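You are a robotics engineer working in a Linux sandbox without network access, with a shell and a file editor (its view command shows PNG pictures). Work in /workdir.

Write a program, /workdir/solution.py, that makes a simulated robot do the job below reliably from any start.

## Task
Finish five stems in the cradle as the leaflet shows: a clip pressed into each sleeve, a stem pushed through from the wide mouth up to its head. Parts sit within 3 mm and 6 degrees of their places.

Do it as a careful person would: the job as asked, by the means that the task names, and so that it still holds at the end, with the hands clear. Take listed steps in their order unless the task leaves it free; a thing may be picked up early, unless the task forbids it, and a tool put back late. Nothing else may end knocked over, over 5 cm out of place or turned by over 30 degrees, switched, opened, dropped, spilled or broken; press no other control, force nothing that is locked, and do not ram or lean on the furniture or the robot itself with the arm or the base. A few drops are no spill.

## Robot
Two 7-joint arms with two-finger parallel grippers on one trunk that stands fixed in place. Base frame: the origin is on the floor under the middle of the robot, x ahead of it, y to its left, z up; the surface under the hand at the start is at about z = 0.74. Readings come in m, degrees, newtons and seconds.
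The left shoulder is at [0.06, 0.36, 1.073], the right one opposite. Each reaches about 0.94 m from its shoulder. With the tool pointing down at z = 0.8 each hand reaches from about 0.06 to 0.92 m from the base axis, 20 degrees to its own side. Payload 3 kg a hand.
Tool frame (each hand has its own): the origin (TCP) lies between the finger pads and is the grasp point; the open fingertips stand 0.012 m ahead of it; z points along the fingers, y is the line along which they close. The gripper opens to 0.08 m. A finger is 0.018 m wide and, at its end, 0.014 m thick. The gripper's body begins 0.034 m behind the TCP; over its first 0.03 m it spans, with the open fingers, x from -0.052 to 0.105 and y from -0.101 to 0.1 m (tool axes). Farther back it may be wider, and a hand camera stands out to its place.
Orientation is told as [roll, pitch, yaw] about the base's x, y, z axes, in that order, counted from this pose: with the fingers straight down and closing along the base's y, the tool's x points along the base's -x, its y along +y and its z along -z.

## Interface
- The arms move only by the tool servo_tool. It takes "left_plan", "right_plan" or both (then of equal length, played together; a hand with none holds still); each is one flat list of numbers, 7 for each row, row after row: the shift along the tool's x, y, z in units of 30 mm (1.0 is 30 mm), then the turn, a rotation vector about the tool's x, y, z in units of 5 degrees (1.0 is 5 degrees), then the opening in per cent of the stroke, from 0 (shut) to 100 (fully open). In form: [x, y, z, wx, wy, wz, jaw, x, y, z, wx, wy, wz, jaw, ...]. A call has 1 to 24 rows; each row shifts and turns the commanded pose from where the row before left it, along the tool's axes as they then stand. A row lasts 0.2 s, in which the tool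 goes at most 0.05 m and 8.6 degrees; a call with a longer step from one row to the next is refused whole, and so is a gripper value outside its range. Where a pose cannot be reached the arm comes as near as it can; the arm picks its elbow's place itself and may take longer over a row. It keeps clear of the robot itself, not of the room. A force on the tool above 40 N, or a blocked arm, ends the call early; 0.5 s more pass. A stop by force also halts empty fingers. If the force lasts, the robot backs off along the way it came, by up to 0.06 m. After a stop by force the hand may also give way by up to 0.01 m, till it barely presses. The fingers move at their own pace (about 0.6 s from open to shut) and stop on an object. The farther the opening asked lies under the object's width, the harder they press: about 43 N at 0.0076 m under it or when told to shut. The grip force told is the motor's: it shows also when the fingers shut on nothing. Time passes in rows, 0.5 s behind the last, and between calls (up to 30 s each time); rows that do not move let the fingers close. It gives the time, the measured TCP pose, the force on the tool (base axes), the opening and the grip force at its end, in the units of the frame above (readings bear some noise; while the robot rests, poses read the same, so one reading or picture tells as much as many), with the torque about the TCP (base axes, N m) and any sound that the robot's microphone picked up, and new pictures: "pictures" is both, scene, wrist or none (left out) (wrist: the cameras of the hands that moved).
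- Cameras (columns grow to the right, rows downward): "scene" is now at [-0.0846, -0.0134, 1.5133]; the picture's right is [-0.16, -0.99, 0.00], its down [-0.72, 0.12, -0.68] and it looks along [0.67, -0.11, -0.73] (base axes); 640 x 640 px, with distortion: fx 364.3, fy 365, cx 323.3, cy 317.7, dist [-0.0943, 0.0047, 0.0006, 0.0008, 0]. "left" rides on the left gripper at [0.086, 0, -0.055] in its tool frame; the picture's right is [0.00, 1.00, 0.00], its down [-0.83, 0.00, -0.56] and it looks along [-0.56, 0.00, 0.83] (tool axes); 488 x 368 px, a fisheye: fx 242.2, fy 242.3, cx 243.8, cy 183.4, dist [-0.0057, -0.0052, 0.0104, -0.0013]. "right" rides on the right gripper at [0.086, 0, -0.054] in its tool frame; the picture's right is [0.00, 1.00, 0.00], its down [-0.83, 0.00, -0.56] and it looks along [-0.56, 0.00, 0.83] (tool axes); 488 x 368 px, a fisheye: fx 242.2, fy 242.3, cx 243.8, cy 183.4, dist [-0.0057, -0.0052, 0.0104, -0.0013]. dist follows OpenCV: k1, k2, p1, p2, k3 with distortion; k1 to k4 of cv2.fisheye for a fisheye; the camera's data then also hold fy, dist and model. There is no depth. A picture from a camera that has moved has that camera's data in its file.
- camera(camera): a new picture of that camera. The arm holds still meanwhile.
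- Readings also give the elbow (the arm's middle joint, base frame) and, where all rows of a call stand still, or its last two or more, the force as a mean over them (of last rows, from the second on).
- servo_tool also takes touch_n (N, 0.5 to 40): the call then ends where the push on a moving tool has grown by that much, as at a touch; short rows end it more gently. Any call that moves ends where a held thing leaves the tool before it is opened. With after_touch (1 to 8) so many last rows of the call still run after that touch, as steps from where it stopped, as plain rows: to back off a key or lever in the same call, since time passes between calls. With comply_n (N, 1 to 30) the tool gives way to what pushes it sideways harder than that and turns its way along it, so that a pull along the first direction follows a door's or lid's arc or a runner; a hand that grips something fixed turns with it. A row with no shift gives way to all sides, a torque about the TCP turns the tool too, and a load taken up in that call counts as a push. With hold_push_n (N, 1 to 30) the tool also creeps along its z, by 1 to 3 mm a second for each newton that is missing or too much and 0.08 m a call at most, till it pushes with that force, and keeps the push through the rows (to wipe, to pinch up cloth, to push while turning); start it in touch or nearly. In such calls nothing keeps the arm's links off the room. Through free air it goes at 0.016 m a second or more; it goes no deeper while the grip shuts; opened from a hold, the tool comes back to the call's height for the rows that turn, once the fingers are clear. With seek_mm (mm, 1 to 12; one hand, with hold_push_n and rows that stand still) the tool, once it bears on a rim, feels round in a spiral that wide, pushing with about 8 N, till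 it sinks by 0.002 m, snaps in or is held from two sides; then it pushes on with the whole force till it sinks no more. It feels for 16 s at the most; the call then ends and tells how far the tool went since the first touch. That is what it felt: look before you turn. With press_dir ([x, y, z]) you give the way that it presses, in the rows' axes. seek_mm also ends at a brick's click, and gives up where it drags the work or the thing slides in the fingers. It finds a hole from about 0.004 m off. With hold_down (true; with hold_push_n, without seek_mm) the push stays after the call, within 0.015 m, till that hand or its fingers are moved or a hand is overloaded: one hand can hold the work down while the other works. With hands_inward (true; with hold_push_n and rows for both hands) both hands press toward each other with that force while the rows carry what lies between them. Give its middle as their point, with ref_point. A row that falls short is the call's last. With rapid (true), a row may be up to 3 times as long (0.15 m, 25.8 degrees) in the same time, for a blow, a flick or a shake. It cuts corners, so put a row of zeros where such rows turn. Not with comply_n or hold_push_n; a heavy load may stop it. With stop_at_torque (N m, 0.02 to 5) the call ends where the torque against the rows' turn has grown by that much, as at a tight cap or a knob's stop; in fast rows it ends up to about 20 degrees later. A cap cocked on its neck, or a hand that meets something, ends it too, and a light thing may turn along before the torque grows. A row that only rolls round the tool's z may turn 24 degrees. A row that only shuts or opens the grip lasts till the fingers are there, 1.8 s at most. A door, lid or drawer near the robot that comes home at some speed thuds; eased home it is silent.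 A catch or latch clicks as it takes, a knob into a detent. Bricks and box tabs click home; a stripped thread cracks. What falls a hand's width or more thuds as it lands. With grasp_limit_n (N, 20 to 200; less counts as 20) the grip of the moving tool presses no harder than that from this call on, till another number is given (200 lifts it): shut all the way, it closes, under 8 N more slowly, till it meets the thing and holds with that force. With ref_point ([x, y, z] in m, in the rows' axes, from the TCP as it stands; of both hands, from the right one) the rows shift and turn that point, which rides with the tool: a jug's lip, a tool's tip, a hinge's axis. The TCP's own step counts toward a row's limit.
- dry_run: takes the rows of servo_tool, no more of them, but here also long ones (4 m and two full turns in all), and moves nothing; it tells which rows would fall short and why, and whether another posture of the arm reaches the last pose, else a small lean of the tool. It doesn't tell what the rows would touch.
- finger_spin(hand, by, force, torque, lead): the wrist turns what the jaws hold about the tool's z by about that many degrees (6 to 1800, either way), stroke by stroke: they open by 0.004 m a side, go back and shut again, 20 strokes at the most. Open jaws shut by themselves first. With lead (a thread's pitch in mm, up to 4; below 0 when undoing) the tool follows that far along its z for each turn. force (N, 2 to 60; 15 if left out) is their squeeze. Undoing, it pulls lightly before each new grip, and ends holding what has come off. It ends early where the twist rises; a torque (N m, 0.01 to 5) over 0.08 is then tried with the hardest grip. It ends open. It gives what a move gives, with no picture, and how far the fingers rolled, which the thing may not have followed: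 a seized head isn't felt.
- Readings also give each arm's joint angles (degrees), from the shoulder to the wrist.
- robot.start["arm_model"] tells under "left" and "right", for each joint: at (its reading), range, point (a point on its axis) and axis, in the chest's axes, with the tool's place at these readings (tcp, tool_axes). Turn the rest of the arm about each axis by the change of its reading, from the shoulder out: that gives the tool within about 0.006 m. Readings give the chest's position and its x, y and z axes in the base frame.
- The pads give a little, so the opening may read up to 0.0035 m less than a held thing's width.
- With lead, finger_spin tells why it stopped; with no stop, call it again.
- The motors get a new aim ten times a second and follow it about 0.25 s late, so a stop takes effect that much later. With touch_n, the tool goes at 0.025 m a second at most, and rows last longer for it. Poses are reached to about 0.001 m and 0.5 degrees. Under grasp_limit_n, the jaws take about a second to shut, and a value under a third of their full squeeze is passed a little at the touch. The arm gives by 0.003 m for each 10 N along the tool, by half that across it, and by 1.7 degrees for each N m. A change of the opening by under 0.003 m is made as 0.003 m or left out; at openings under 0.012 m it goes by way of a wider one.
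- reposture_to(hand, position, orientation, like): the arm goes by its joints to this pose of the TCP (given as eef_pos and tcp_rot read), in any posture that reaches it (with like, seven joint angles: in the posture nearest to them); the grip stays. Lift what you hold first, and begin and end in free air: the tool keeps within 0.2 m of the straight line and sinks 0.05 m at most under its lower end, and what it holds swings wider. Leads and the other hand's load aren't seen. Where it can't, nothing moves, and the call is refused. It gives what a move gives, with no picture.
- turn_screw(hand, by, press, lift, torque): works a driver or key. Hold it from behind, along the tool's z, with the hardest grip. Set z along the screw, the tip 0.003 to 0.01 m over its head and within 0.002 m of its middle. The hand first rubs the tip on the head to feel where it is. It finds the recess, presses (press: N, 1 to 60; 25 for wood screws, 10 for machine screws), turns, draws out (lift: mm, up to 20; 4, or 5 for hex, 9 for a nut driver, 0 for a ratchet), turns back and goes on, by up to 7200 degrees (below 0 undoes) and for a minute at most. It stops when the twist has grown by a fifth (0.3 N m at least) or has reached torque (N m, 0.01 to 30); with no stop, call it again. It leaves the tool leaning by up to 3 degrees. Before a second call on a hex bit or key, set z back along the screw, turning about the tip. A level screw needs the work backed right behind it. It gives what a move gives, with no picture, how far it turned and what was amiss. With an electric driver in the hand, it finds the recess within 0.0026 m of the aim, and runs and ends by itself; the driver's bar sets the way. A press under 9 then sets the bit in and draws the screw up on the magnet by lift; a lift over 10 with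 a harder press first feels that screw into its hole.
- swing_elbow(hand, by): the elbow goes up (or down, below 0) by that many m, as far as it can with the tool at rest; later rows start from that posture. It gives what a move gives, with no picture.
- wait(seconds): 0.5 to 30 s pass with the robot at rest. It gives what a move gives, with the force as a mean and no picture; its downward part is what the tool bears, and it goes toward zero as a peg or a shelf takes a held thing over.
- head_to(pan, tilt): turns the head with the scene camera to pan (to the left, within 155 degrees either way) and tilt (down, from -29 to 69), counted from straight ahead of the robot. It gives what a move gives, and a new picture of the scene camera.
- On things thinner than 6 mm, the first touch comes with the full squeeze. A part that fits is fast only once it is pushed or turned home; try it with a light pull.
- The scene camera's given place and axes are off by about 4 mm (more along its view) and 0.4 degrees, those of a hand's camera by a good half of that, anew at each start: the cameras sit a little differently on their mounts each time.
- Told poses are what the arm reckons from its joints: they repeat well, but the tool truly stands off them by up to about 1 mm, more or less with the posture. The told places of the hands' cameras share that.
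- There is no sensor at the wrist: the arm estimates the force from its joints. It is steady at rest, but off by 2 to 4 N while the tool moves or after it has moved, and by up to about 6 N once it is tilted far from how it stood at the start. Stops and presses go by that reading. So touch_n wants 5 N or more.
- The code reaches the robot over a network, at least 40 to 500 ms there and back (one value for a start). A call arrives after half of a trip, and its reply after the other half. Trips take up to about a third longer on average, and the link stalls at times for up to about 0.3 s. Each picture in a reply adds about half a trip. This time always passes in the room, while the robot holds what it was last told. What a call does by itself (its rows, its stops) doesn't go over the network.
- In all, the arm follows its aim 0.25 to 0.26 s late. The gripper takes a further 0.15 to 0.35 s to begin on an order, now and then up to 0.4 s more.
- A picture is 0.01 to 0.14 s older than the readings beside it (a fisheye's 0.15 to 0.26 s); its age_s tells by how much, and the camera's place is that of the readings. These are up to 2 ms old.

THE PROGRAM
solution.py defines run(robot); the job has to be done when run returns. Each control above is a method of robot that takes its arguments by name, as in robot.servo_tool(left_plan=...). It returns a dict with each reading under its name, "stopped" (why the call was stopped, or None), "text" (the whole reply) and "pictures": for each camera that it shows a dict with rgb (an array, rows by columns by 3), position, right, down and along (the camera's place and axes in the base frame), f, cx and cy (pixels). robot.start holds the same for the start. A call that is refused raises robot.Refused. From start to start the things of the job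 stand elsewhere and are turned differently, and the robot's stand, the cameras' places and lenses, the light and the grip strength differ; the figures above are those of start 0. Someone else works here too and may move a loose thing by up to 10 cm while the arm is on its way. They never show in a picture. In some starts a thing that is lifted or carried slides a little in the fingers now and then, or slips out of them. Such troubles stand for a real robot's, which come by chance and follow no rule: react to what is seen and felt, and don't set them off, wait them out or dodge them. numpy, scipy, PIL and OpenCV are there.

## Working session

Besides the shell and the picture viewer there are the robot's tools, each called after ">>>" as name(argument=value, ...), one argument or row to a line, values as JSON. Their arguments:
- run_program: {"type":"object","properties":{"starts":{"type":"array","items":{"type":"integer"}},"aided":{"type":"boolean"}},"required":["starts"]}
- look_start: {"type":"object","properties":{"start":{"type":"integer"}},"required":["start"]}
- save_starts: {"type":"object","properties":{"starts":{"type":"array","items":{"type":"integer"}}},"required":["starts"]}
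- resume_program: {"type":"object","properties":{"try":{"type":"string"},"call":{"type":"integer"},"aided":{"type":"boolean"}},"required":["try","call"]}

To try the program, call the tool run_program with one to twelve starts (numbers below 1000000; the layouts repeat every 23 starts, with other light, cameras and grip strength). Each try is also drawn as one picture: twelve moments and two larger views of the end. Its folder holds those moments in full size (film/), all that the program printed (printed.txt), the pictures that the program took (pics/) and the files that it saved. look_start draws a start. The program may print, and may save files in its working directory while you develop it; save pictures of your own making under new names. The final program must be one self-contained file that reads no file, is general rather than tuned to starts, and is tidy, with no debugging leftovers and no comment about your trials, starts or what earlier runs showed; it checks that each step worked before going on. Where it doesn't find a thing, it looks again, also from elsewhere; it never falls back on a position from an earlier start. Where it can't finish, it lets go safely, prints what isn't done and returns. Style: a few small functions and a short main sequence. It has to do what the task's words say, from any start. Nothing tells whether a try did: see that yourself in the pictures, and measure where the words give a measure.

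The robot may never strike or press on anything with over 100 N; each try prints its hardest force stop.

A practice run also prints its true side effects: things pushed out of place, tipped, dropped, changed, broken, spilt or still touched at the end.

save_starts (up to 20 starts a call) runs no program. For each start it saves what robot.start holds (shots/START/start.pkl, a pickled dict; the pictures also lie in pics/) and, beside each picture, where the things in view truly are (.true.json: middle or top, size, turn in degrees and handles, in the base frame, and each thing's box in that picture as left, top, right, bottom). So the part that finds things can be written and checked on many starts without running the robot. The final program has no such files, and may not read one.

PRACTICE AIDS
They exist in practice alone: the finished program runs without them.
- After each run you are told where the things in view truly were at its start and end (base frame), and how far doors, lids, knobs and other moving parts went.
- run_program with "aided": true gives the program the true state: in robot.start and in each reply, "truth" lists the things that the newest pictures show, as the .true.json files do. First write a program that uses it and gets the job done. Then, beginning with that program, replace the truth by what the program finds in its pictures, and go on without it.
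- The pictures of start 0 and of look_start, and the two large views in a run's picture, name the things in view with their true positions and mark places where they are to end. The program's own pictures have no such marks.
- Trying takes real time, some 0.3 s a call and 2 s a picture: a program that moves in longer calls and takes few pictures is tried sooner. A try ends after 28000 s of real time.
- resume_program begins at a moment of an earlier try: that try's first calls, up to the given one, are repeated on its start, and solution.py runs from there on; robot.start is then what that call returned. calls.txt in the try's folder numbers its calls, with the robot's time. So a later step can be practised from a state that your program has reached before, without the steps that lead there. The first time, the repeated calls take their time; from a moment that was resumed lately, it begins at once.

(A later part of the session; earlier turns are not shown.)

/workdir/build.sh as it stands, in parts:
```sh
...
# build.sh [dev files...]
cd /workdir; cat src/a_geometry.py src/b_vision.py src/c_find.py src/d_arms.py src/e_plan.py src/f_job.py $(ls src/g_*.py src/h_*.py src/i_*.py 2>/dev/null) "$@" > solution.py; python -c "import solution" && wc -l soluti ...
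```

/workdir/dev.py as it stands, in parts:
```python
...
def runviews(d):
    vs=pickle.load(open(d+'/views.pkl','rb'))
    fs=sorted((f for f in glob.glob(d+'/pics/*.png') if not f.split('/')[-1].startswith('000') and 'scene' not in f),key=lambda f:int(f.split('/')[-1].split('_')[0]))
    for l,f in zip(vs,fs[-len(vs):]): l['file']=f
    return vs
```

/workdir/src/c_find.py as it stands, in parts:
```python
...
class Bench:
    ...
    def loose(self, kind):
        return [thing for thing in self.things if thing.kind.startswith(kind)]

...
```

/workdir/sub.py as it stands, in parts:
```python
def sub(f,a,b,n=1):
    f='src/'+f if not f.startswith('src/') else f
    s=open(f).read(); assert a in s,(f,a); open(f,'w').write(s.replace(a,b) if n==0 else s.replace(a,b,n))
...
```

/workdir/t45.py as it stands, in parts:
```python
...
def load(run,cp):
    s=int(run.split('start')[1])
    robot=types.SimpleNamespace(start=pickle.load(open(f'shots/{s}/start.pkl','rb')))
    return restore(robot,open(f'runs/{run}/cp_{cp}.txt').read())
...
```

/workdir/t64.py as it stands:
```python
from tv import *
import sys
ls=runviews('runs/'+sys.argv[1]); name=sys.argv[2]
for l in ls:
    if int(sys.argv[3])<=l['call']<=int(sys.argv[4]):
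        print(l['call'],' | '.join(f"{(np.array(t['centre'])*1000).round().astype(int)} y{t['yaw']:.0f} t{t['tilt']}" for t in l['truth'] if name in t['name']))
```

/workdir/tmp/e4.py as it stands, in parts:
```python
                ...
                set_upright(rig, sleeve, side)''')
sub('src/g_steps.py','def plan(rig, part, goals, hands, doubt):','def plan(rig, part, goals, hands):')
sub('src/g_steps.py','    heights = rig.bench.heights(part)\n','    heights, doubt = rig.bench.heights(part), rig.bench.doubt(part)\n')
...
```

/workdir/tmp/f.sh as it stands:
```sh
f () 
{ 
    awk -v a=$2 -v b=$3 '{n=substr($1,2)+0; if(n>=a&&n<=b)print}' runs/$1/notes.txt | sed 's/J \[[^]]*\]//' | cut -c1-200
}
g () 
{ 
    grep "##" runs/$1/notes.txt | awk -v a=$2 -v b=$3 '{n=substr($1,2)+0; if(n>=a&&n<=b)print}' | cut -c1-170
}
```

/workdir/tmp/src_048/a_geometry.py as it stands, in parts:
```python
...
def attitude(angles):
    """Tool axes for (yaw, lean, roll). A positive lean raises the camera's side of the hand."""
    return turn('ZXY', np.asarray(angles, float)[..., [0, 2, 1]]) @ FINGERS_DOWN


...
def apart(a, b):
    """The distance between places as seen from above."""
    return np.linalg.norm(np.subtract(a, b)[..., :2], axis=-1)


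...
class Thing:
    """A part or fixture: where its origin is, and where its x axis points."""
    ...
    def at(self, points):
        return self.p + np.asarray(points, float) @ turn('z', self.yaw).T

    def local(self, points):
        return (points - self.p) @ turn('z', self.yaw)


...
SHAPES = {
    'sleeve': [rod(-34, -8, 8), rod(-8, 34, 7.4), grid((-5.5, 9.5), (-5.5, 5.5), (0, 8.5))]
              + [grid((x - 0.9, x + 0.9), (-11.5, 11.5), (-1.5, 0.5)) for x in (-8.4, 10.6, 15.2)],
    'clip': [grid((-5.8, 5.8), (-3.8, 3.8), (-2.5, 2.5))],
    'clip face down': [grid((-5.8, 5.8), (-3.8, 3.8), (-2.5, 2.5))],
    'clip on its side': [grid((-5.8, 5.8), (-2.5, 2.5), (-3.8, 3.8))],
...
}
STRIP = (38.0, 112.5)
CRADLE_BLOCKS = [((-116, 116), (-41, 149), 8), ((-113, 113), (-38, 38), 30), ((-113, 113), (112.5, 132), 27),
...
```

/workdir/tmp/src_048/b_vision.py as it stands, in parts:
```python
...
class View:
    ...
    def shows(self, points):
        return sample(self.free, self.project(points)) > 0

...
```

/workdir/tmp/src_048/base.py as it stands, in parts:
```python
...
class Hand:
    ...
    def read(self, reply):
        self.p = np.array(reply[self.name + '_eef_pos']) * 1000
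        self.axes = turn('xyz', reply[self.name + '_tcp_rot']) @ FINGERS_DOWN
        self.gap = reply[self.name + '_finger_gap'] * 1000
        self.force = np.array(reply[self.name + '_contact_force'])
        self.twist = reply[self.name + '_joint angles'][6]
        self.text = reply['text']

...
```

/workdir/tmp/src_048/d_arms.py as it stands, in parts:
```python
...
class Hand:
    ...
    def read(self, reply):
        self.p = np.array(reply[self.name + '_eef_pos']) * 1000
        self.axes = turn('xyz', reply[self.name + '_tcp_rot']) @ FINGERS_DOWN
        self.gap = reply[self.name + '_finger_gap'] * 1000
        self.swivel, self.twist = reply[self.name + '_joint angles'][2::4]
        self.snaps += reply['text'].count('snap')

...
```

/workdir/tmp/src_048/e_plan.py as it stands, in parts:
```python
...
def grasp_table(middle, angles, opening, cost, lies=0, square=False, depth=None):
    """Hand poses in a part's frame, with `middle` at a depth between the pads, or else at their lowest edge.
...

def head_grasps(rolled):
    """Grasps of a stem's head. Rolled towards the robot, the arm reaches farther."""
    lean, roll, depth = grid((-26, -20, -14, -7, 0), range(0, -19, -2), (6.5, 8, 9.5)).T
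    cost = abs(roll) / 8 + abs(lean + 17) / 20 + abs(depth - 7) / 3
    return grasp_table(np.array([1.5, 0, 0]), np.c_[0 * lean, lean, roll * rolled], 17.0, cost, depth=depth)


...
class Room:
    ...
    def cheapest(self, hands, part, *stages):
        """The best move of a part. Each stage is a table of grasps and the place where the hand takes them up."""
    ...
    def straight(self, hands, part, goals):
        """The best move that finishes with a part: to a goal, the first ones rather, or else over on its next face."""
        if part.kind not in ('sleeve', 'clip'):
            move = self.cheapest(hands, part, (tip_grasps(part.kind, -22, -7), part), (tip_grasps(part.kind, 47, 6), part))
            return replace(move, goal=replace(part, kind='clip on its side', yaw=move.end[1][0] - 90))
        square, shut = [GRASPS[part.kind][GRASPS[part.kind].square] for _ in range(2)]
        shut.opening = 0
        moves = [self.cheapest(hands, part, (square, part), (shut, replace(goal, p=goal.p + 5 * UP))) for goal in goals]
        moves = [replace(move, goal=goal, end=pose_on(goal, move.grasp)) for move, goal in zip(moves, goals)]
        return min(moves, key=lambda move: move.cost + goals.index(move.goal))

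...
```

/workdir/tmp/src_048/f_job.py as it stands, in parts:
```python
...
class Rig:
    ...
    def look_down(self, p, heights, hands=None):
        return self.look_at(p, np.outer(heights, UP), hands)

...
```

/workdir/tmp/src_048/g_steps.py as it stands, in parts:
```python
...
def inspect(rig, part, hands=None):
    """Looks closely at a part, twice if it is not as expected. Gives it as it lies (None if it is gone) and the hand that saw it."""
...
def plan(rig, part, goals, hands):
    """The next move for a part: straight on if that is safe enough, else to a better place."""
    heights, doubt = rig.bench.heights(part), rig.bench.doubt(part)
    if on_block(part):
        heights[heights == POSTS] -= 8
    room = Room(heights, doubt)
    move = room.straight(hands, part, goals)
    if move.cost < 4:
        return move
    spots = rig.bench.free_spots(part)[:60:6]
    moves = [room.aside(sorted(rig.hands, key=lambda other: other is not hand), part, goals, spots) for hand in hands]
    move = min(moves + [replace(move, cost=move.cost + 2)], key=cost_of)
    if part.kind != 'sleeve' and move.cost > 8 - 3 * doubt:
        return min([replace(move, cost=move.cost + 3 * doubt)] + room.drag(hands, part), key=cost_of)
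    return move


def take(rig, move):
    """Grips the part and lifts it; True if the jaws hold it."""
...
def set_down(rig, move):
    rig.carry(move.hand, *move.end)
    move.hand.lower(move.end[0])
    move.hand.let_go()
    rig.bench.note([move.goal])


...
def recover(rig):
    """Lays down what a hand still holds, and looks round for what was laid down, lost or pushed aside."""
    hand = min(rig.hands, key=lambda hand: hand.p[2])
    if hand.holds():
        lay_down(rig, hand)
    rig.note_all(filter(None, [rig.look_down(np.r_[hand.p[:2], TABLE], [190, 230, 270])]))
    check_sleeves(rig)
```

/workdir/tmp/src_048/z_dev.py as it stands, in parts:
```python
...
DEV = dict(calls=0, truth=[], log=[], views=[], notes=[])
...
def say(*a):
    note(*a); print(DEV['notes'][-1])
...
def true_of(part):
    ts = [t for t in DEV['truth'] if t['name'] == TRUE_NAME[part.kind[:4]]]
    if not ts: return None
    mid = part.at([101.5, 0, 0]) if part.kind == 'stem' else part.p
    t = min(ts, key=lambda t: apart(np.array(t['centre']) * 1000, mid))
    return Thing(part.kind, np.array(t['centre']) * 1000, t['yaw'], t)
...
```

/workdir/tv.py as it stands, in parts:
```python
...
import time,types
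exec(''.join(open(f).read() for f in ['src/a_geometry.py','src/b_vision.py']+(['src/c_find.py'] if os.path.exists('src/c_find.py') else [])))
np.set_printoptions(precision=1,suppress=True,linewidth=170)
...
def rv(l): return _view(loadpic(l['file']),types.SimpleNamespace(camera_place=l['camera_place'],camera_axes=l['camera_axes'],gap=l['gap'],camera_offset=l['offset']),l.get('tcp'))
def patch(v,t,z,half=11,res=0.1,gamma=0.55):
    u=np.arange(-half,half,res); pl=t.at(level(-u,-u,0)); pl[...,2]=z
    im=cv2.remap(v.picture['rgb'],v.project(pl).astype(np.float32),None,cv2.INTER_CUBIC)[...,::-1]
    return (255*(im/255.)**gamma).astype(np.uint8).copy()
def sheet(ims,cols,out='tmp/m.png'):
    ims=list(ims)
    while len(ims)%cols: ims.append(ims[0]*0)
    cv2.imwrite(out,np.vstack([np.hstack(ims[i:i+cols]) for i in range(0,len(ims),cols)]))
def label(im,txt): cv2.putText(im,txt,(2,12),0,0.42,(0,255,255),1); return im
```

View /workdir/tmp/m.png

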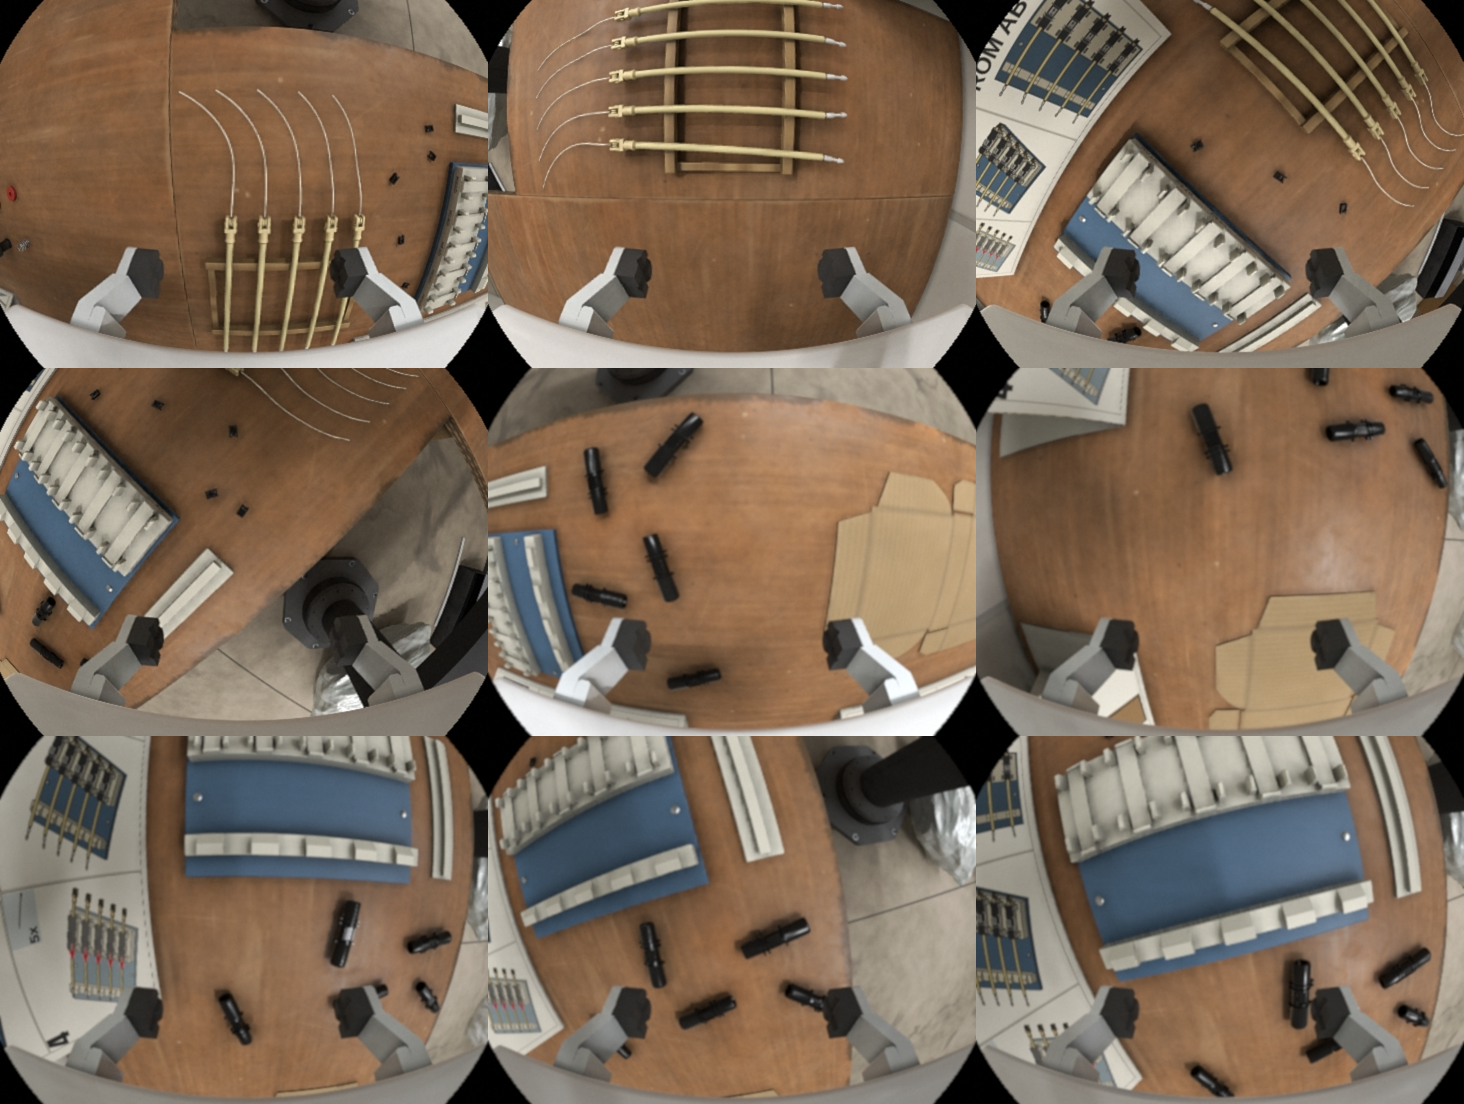

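```bash
cd /workdir; cat > t65.py <<'E'
import glob,re,sys
for run in sorted(glob.glob('runs/0[3-9]*_start*')):
    if run[5:8]<(sys.argv[1] if len(sys.argv)>1 else '030'): continue
    try: L=open(run+'/notes.txt').read().split('\n[')
    except: continue
    out=[]; gap={}; 
    for l in L:
        m=re.match(r'\[?(\d+)\] ([lr]) \d+ \[([^\]]*)\].*?gap ([\d.]+)',l,re.S)
        if not m: continue
        if 'left the tool' in l or 'thud' in l or 'pop' in l: out.append(f"{m[1]}:{m[2]} {gap.get(m[2])}->{m[4]} at {' '.join(m[3].split())}"+(' thud' if 'thud' in l else '')+(' pop' if 'pop' in l else ''))
        gap[m[2]]=m[4]
    n=sum('## take True' in l for l in L)
    print(run[5:],'takes',n,' | '.join(out))
E
python t65.py
```

```text
030_start0 takes 15 
030_start14 takes 18 
030_start2 takes 6 
030_start6 takes 15 
031_start14 takes 1 
032_start14 takes 2 
033_start14 takes 1 
034_start14 takes 1 
035_start14 takes 4 
036_start14 takes 9 
037_start14 takes 3 
038_start14 takes 0 
039_start14 takes 9 
040_start14 takes 0 
041_start10 takes 20 
041_start2 takes 4 
041_start4 takes 6 
041_start7 takes 6 
042_start10 takes 25 412:l 4.0->0.0 at 799.6 123. 816.5
042_start2 takes 25 
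043_start2 takes 0 
044_start15 takes 13 365:l 6.5->0.0 at 636.3 -13.1 816.3
044_start4 takes 25 
044_start7 takes 22 284:l 0.0->0.0 at 640.5 39.3 781.7
045_start2 takes 0 
046_start2 takes 0 
047_start2 takes 0 
048_start1 takes 25 145:l 18.5->7.0 at 652.9 185.9 815.8
048_start15 takes 26 238:l 10.1->0.0 at 768.7 49.6 816.2 | 390:l 10.1->0.0 at 634.5 33.3 816.3
048_start3 takes 20 233:l 10.4->10.4 at 727.1 34.8 799.8 pop
048_start5 takes 26 223:l 10.4->10.4 at 768.5 35.7 800.3 pop
049_start11 takes 23 373:l 10.5->10.5 at 725.7 34.5 800.7 pop
049_start12 takes 29 166:l 67.8->45.8 at 704.6 195.9 818.1 | 208:r 67.8->0.0 at 676.5 1.5 817.5
049_start13 takes 11 836:l 0.0->0.0 at 516.3 35.9 776.4 thud
049_start16 takes 20 
049_start17 takes 24 
049_start18 takes 29 42:l 21.6->13.9 at 865.6 413.4 782.3 | 1573:l 10.3->0.0 at 695.1 104. 817.2
049_start8 takes 22 328:l 20.9->0.0 at 633.5 -77.9 753.3
049_start9 takes 25 
```

```bash
cd /workdir; . tmp/f.sh; f 048_start3 228 240 | cut -c1-140; f 048_start5 218 230| cut -c1-140; g 048_start3 1000 9999 | tail -4; f 049_start12 160 168 | cut -c1-170; grep -h "snap'\]\|snap, \|pop" runs/04[89]*/notes.txt | sed 's/.*F \[\([^]]*\)\].*\[\(.heard.*\)\]/\1 \2/' | awk '{print $3}' | sort -n | tr '\n' ' '
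```

```text
[228] l 2 [727.5  35.3 803.4] [   0.    20.2 -179.5] F [0.  0.1 0.6] gap 10.4    
[229] l 2 [726.9  34.9 800.5] [   0.    20.2 -179.5] F [-1.2  0.2  0.7] gap 10.4    
[230] l 3 [726.9  35.1 799.7] [   0.1   20.4 -179.5] F [-1.1  1.3  6.9] gap 10.4    
[231] l 2 [726.9  34.7 799.5] [   0.2   20.5 -179.5] F [-1.7  1.  11.5] gap 10.4    
[232] l 2 [726.9  34.2 798.8] [   0.2   20.5 -179.5] F [-3.   2.1 14.9] gap 10.4    ['heard: snap']
[233] l 4 [727.1  34.8 799.8] [   0.    20.2 -179.5] F [-0.7  0.9  0.1] gap 10.4    ['heard: pop']
[233] ## press True [726.9  34.9 800.5]
[234] l 1 [727.2  34.8 800.1] [   0.    20.2 -179.5] F [-0.8  0.9  0.1] gap 23.5    
[235] l 2 [726.9  34.7 820.1] [   0.    20.2 -179.5] F [-0.3  0.7 -0.4] gap 23.5    
[235] ## press_clip snap [725.1  33.9 775.5] 40s
[236] l 7 [651.7 151.2 815. ] [  0.   -0.1 164.7] F [-0.5 -1.1  0.6] gap 79.7    
[237] l 1 [652.  151.3 790.2] [ -0.1  -0.2 164.8] F [-1.5  0.6  0.2] gap 79.7  {'touch_n': 8}  
[238] l 2 [652.1 151.3 790.4] [  0.   -0.2 164.8] F [-1.5  0.7  0. ] gap 79.7    
[239] ## inspect clip [738.1 125.8 750.5] -12 s0.58 err [ 1.1 -1.2  0.5] 0 left 5s
[239] ## plan 0.5 left [90. 20.  0.] o19 -> GOAL [679.9  34.8 785.5] 89 0s
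[240] l 24 [704.4 134.5 816.4] [ -0.1  12.1 -28.2] F [-0.5  0.6 -0.5] gap 18.4    
[218] l 2 [768.5  35.8 803.8] [  -0.2   45.3 -179.8] F [-1.   1.5 -0.2] gap 10.4    
[219] l 2 [768.2  36.  800.4] [  -0.1   45.3 -179.8] F [-1.7  0.8  0.6] gap 10.4    
[220] l 3 [768.5  35.6 799.9] [   0.    45.4 -179.6] F [-2.7  1.8  9. ] gap 10.4    
[221] l 2 [768.3  35.6 799.8] [   0.2   45.5 -179.5] F [-1.6  1.1 11.5] gap 10.4    
[222] l 2 [767.6  35.8 799.1] [   0.2   45.6 -179.5] F [-3.6  2.8 16.2] gap 10.4    ['heard: snap']
[223] l 4 [768.5  35.7 800.3] [  -0.1   45.1 -179.7] F [-2.1  1.1  1.3] gap 10.4    ['heard: pop']
[223] ## press True [768.2  36.  800.4]
[224] l 1 [768.5  35.8 800.3] [  -0.1   45.1 -179.7] F [-1.3  1.2  0.3] gap 23.4    
[225] l 2 [768.1  35.2 820.3] [  -0.1   45.1 -179.7] F [-0.7  0.4 -0.4] gap 23.4    
[225] ## press_clip snap [770.6  34.  775.5] 41s
[226] l 10 [668.5 261.6 815. ] [   0.    10.1 -179.9] F [0.  0.4 0. ] gap 79.9    
[227] l 2 [668.8 261.6 753.9] [   0.    10.1 -179.9] F [-1.1  1.1  2.9] gap 79.9  {'touch_n': 8}  
[228] l 2 [669.  261.2 753.9] [   0.    10.1 -179.9] F [-1.4  0.3  3.5] gap 79.9    
[229] ## inspect clip [744.4 258.7 742.5] 173 s0.70 err [ 0.4 -0.3  0.5] -0 left 6s
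[229] ## plan 0.1 left [90. 20.  0.] o19 -> GOAL [725.   35.1 785.5] 91 0s
[230] l 15 [744.5 260.7 815.2] [  0.1  19.9 -97. ] F [-0.2  0.8 -1. ] gap 19.1    
[160] l 2 [699.2 280.8 769.2] [-0.2 25.1 75.7] F [ 0.6 -0.5  2.1] gap 79.7  {'touch_n': 6}  
[161] l 2 [697.9 280.2 767.9] [-0.2 25.1 75.7] F [ 1.2 -0.7  3. ] gap 79.7    
[162] l 1 [697.8 279.9 759.7] [-0.2 25.1 75.7] F [ 0.7 -0.8  2.6] gap 79.7  {'touch_n': 6}  
[163] l 2 [698.1 281.1 759.8] [-0.2 25.1 75.7] F [ 1.3 -0.2  2.1] gap 79.7    
[164] l 1 [698.  281.1 759.6] [-0.2 25.1 75.7] F [ 1.3 -0.2  2.1] gap 67.8  {'grasp_limit_n': 30}  
[165] l 3 [698.  280.7 784.7] [-0.2 25.1 75.7] F [1.  0.  1.1] gap 67.8    
[165] ## take True gap 67.8 16s
[166] l 24 [704.6 195.9 818.1] [ 0.  24.9 12.8] F [-0.8 -0.1  2.2] gap 45.8   stopped in row 11 (left hand): the held thing left the tool; the commanded pose is now the m
[166] ## MISHAP in seat_sleeve
[167] l 7 [569.9 153.4 817.1] [ 0.  24.9 12.9] F [ 0.8 -3.   1.7] gap 0.0    
[168] l 2 [569.9 153.4 761. ] [ 0.  25.  12.9] F [0.9 0.3 2.9] gap 0.0  {'touch_n': 6}  
0.1 1.3 1.3 11.1 11.3 11.4 11.5 11.6 11.9 12.2 12.3 12.3 12.4 12.6 12.7 13.1 13.1 13.2 13.2 13.3 13.3 13.5 13.5 13.5 13.6 13.7 13.8 13.9 13.9 14. 14. 14. 14.1 14.1 14.3 14.4 14.4 14.5 14.8 14.9 15. 15. 15.2 15.4 15.5 15.5 15.7 15.8 16.1 16.2 16.2 16.2 16.5 16.7 17.2 17.9 18.1 18.5 19.1 
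```

```bash
cd /workdir; for r in 048_start3 048_start5 049_start11 049_start9; do grep "## END" runs/$r/notes.txt | cut -c1-220; done; ls runs/048_start3; . tmp/f.sh; g 049_start11 378 999 | cut -c1-200 | grep -v "choose\|swing\|steady\|fetch\|take" | tail -32
```

```text
[706] ## END bare sleeve [860  34 776] y90 t0 | [815  34 776] y90 t0 | [770  34 776] y90 t0 | [725  34 776] y91 t0 | [680  34 776] y91 t0
[706] ## END roller clip [860  36 784] y89 t0 | [815  36 784] y90 t0 | [770  36 784] y90 t0 | [725  36 785] y91 t0 | [680  36 784] y90 t0
[706] ## END bare stem [860  85 774] y90 t0 | [816  85 774] y89 t0 | [770  85 774] y90 t0 | [724  85 774] y91 t0 | [680  84 774] y90 t0
[846] ## END bare sleeve [860  34 776] y90 t0 | [815  34 776] y90 t0 | [770  34 776] y91 t0 | [725  34 776] y91 t0 | [680  34 776] y90 t0
[846] ## END roller clip [860  36 784] y89 t0 | [815  36 784] y90 t0 | [770  36 785] y91 t0 | [725  36 784] y92 t0 | [680  36 784] y91 t0
[846] ## END bare stem [860  85 774] y90 t0 | [815  85 774] y90 t0 | [769  85 774] y91 t0 | [724  85 774] y91 t0 | [680  85 774] y90 t0
[784] ## END bare sleeve [860  34 776] y91 t0 | [815  33 776] y90 t0 | [770  34 776] y90 t0 | [725  34 776] y90 t0 | [680  34 776] y90 t0
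[784] ## END roller clip [860  36 784] y91 t0 | [815  35 784] y91 t0 | [770  36 784] y90 t0 | [726  32 786] y96 t13 | [680  36 784] y90 t0
[784] ## END bare stem [859  85 774] y91 t0 | [815  84 774] y89 t0 | [770  85 774] y90 t0 | [726  85 774] y90 t0 | [679  85 774] y90 t0
[764] ## END bare sleeve [860  34 776] y90 t0 | [815  34 776] y91 t0 | [770  34 776] y91 t0 | [725  34 776] y90 t0 | [680  34 776] y90 t0
[764] ## END roller clip [860  36 784] y90 t0 | [815  36 784] y91 t0 | [770  36 784] y90 t0 | [725  36 784] y91 t0 | [680  36 784] y89 t0
[764] ## END bare stem [861  85 774] y90 t0 | [815  85 774] y91 t0 | [770  85 774] y90 t0 | [724  85 774] y90 t0 | [679  85 774] y90 t0
calls.txt
cp_115.txt
cp_137.txt
cp_162.txt
cp_186.txt
cp_208.txt
cp_235.txt
cp_259.txt
cp_262.txt
cp_30.txt
cp_420.txt
cp_520.txt
cp_53.txt
cp_567.txt
cp_643.txt
cp_701.txt
cp_74.txt
cp_94.txt
film
film.png
notes.txt
pics
printed.txt
solution.py
views.pkl
[585] ## enter True 26s
[588] ## thread head [-113.     0.1    0.1] 59s
[590] ## push_on head [-26.7   0.4  -2.1] 8s
[596] ## sight_head short 27.6 flat True mid [815.1  59.1 775.5] 90.6 s0.63 true [814.  58. 774.] y91.0 t0 z[0.77, 0.778] sleeve [815.  34. 776.] y90.0 t0 z[0.767, 0.784]
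[608] ## sight_head short 1.5 flat True mid [816.3  84.9 775.5] 89.7 s0.57 true [815.  84. 774.] y89.0 t0 z[0.77, 0.778] sleeve [815.  33. 776.] y90.0 t0 z[0.767, 0.784] 
[608] ## insert_stem done 123s
[634] ## sight_tip [770.8 -40.3 775.1] [782.7 -21.7 775.1] felt [769.9 -41.2 774.9] head [ 767.4 -244.2  775.3] true none | [ 769. -142.  775.] y89.0 t0 z[0.77, 0.78] | [
[648] ## feed True [40.9 -2.4 -1.2] 18s
[648] ## enter True 28s
[651] ## thread head [-113.3   -0.4   -0.7] 55s
[657] ## push_on head [-0.4 -0.8 -0.4] 13s
[663] ## sight_head short 1.5 flat True mid [771.2  84.9 775.5] 89.9 s0.57 true [770.  85. 774.] y90.0 t0 z[0.77, 0.778] sleeve [770.  34. 776.] y90.0 t0 z[0.767, 0.784] 
[663] ## insert_stem done 105s
[689] ## sight_tip [726.8 -41.7 777.3] [735.  -21.6 777.3] felt [725.3 -41.8 777.1] head [ 725.7 -244.8  775.3] true none | [ 725. -144.  776.] y90.0 t0 z[0.771, 0.781] |
[703] ## feed True [38.5 -1.5  1.2] 10s
[703] ## enter True 19s
[706] ## thread head [-115.3   -0.    -0.8] 77s
[710] ## push_on head [ 0.7 -0.2 -0.5] 11s
[716] ## sight_head short 2.9 flat True mid [725.7  82.2 775.5] 89.7 s0.54 true [725.  82. 774.] y90.0 t0 z[0.77, 0.778] sleeve [725.  33. 776.] y90.0 t0 z[0.767, 0.784] 
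[726] ## sight_head short 1.2 flat True mid [726.8  85.4 775.5] 90.0 s0.61 true [726.  85. 774.] y90.0 t0 z[0.77, 0.778] sleeve [725.  34. 776.] y90.0 t0 z[0.767, 0.784] 
[726] ## insert_stem done 156s
[751] ## sight_tip [682.1 -42.3 775.1] [690.8 -22.1 775.1] felt [680.6 -41.9 774.7] head [ 678.6 -244.9  775.1] true none | [ 680. -144.  776.] y89.0 t0 z[0.771, 0.781] |
[767] ## feed True [40.8 -2.4 -0.6] 22s
[767] ## enter True 31s
[770] ## thread head [-112.5    0.3   -0.1] 74s
[773] ## push_on head [ 1.2 -0.5 -0.4] 10s
[779] ## sight_head short 1.0 flat True mid [680.3  84.9 775.5] 89.6 s0.49 true [679.  85. 774.] y90.0 t0 z[0.77, 0.778] sleeve [680.  34. 776.] y90.0 t0 z[0.767, 0.784] 
[779] ## insert_stem done 120s
[784] ## END bare sleeve [860  34 776] y91 t0 | [815  33 776] y90 t0 | [770  34 776] y90 t0 | [725  34 776] y90 t0 | [680  34 776] y90 t0
[784] ## END roller clip [860  36 784] y91 t0 | [815  35 784] y91 t0 | [770  36 784] y90 t0 | [726  32 786] y96 t13 | [680  36 784] y90 t0
[784] ## END bare stem [859  85 774] y91 t0 | [815  84 774] y89 t0 | [770  85 774] y90 t0 | [726  85 774] y90 t0 | [679  85 774] y90 t0
[784] ## real 1659
```

```bash
cd /workdir; python t64.py 049_start18 "roller clip" 1573 1700 | head -12; cat > t66.py <<'E'
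from tv import *
ls=[l for l in runviews('runs/049_start18') if l['call']>1573]
ims=[]
for l in ls:
    v=rv(l)
    if apart(v.place,[704,52,0])<130 and v.shows(np.array([[704,52,767.],[690,52,767]])).all():
        ims.append(label(patch(v,Thing('t',np.array([715,40,767.]),0),767,half=55,res=0.25),f"{l['call']} {v.place.round()}"))
sheet(ims[:6],3)
E
python t66.py
```

```text
1579 [836 194 742] y6 t0 | [815  36 784] y90 t0 | [860  36 784] y91 t0 | [770  35 784] y91 t0 | [704  52 767] y169 t90
```

View /workdir/tmp/m.png

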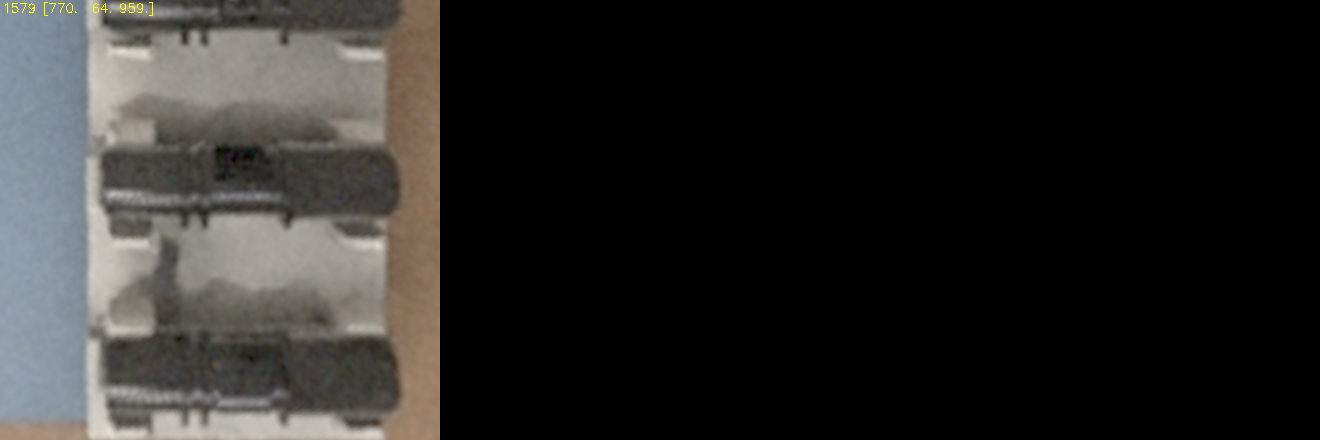

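```bash
cd /workdir; cat > t67.py <<'E'
from tv import *
import sys
ims=[]
for run,off in (('049_start18',100),('049_start13',100),('049_start9',100)):
    ls=runviews('runs/'+run); c=Thing('c',np.array([770,-67+off,740.]),0)
    n=0
    for l in ls[9:16]:
        v=rv(l); d=c.local(v.place)
        if abs(d[1])<90 and abs(d[0])<130 and d[2]<190 and n<2:
            n+=1
            t=Thing('t',c.at([np.clip(round(d[0]/45)*45-45,-70,70),0,23]),0)
            im=patch(v,t,763,half=55,res=0.22,gamma=1.0); ims.append(label(im,f"{run} {l['call']} {t.local(v.place).round()}"))
sheet(ims[:6],3)
E
python t67.py
```

```text
(no output)
```

View /workdir/tmp/m.png

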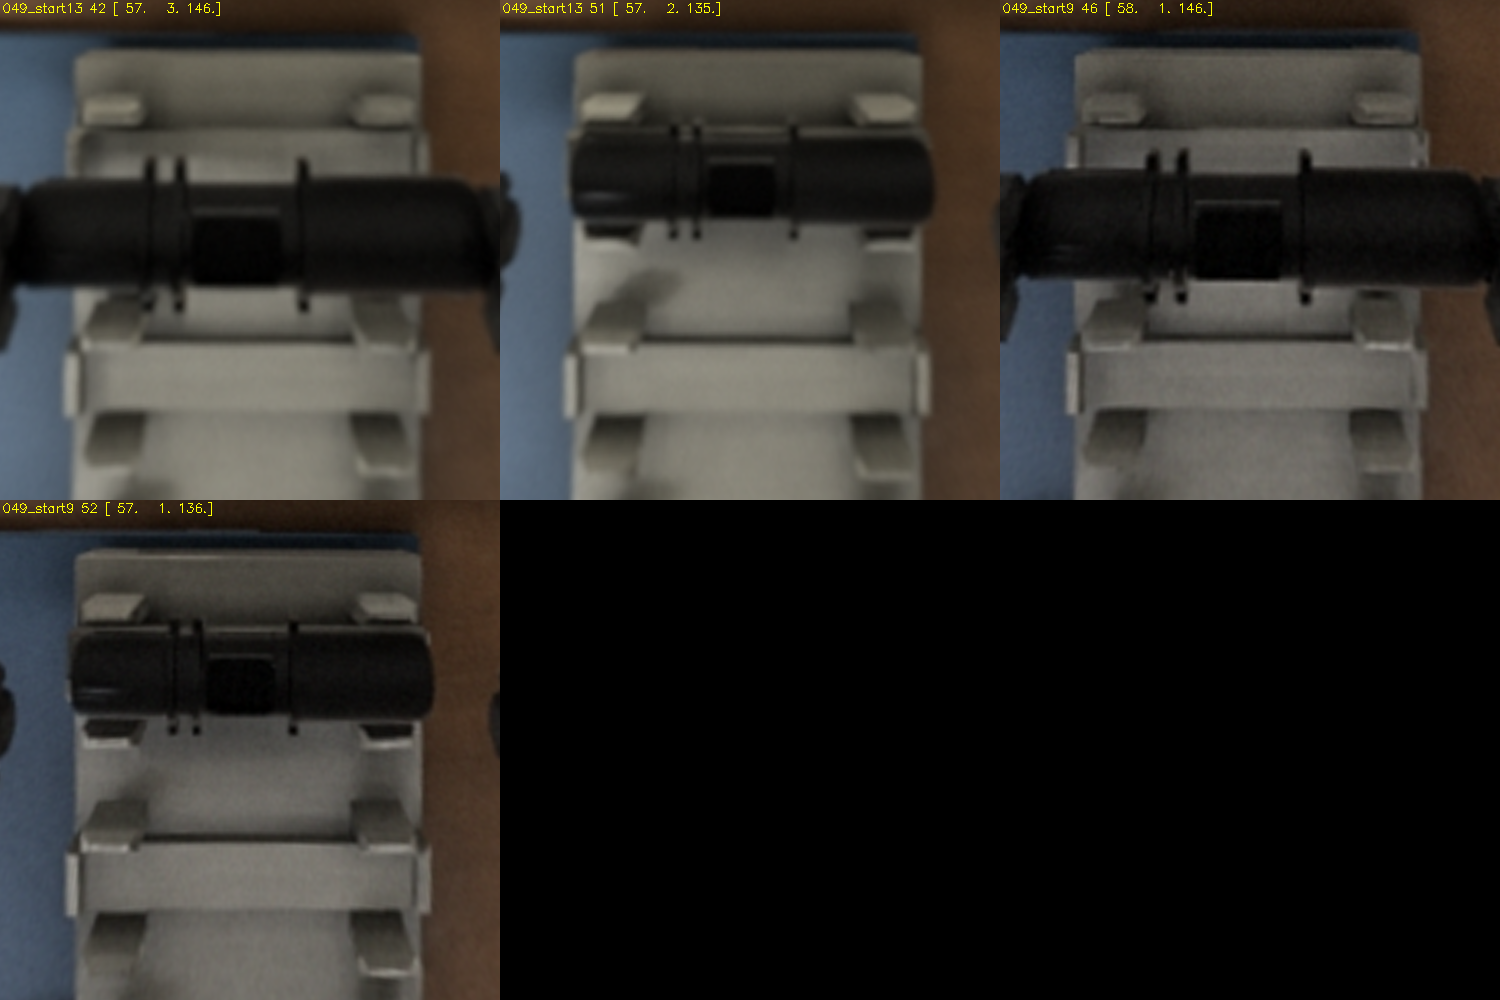

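```bash
cd /workdir; cp -r src tmp/src_049; cat > e1.py <<'E'
from sub import *
sub('a_geometry.py',"STRIP = (38.0, 112.5)","SHAPES['sleeve on its left'] = SHAPES['sleeve on its right'] = SHAPES['sleeve']\nSTRIP = (38.0, 112.5)")
sub('e_plan.py','''def head_grasps(''','''def roll_grasps(side):
    """A sleeve that is taken by its ends at one lean and let go at the other rolls on, its pocket rising from this side."""
    yaw = np.array([90.0, -90.0])
    table = grasp_table(np.zeros(3), np.c_[yaw, 15.5 + 27.5 * side * np.sign(yaw), 0 * yaw], 80.0, 0, yaw, depth=7.8 + 0 * yaw)
    table.tcp += attitude(table.angles) @ [3, 0, 0]
    return table


def head_grasps(''')
sub('e_plan.py','''        if part.kind not in ('sleeve', 'clip'):
''','''        if part.kind.startswith('sleeve on'):
            side = 1 if part.kind.endswith('left') else -1
            move = self.cheapest(hands, part, (roll_grasps(side), part), (roll_grasps(-side), part))
            return replace(move, goal=replace(part, kind='sleeve'))
        if part.kind not in ('sleeve', 'clip'):
''')
sub('g_steps.py',"if part.kind != 'sleeve' and move.cost","if 'clip' in part.kind and move.cost")
sub('d_arms.py',"self.snaps += reply['text'].count('snap')","self.snaps += reply['text'].count('snap') - reply['text'].count('pop')")
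E
python e1.py; cat > tmp/x_roll.py <<'E'
def assemble(rig):
    B = rig.bench
    goals = [s.seat for s in B.stations]
    for n, part in enumerate(sorted(B.loose('sleeve'), key=lambda s: s.p[0])[:2]):
        for i in range(6):
            part, seer = inspect(rig, part)
            if not part: break
            DEV['tag'] = 'close'; rig.look_down(part.p, [105, 120, 140], [seer]); DEV['tag'] = None
            t = true_of(part); say('## state', t and t.score['tilt'], t and t.p)
            part.kind = 'sleeve on its ' + ('left', 'right')[n]
            move = plan(rig, part, goals, rig.hands)
            try:
                if move.cost < np.inf and take(rig, move): set_down(rig, move); part = move.goal
            except Mishap: recover(rig); part = min(B.loose('sleeve'), key=lambda s: apart(s.p, part.p))
DEV['final'] = False
E
./build.sh src/z_dev.py tmp/x_roll.py; python - <<'E'
import pickle,re
st=pickle.load(open('shots/0/start.pkl','rb')); print([k for k in st]); print('pop' in st['text'])
E
cat > t68.py <<'E'
from tv import *
for run in sorted(glob.glob('runs/0[34]*_start*')):
    try: ls=runviews(run)
    except Exception: continue
    ps=[]
    for l in ls:
        for t in l['truth']:
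            if t['name']=='clip bar':
                k=(tuple((np.array(t['centre'][:2])*1000).round().astype(int).tolist()),t['yaw'])
                if not ps or ps[-1][1]!=k: ps.append((l['call'],k))
    if len(ps)>1: print(run,ps[:4])
E
python t68.py
```

```text
1786 solution.py
['stopped', 'text', 't', 'left_eef_pos', 'left_tcp_rot', 'left_contact_force', 'left_ft_torque', 'left_finger_gap', 'left_grip_force', 'left_joint angles', 'left_elbow', 'right_eef_pos', 'right_tcp_rot', 'right_contact_force', 'right_ft_torque', 'right_finger_gap', 'right_grip_force', 'right_joint angles', 'right_elbow', 'chest position', 'chest axes', 'head pan, tilt', 'pictures', 'arm_model']
False
runs/041_start7 [(14, ((597, 33), -90.0)), (73, ((597, 32), -89.0)), (102, ((595, 35), -89.0))]
runs/044_start7 [(14, ((597, 33), -90.0)), (72, ((598, 32), -90.0)), (94, ((597, 34), -90.0))]
runs/049_start12 [(11, ((602, 39), -113.0)), (212, ((601, 39), -113.0)), (261, ((600, 34), -113.0))]
runs/049_start13 [(14, ((597, 83), -90.0)), (504, ((597, 82), -90.0)), (559, ((597, 83), -90.0)), (816, ((597, 65), -90.0))]
runs/049_start16 [(14, ((597, 83), -90.0)), (139, ((596, 82), -90.0))]
```

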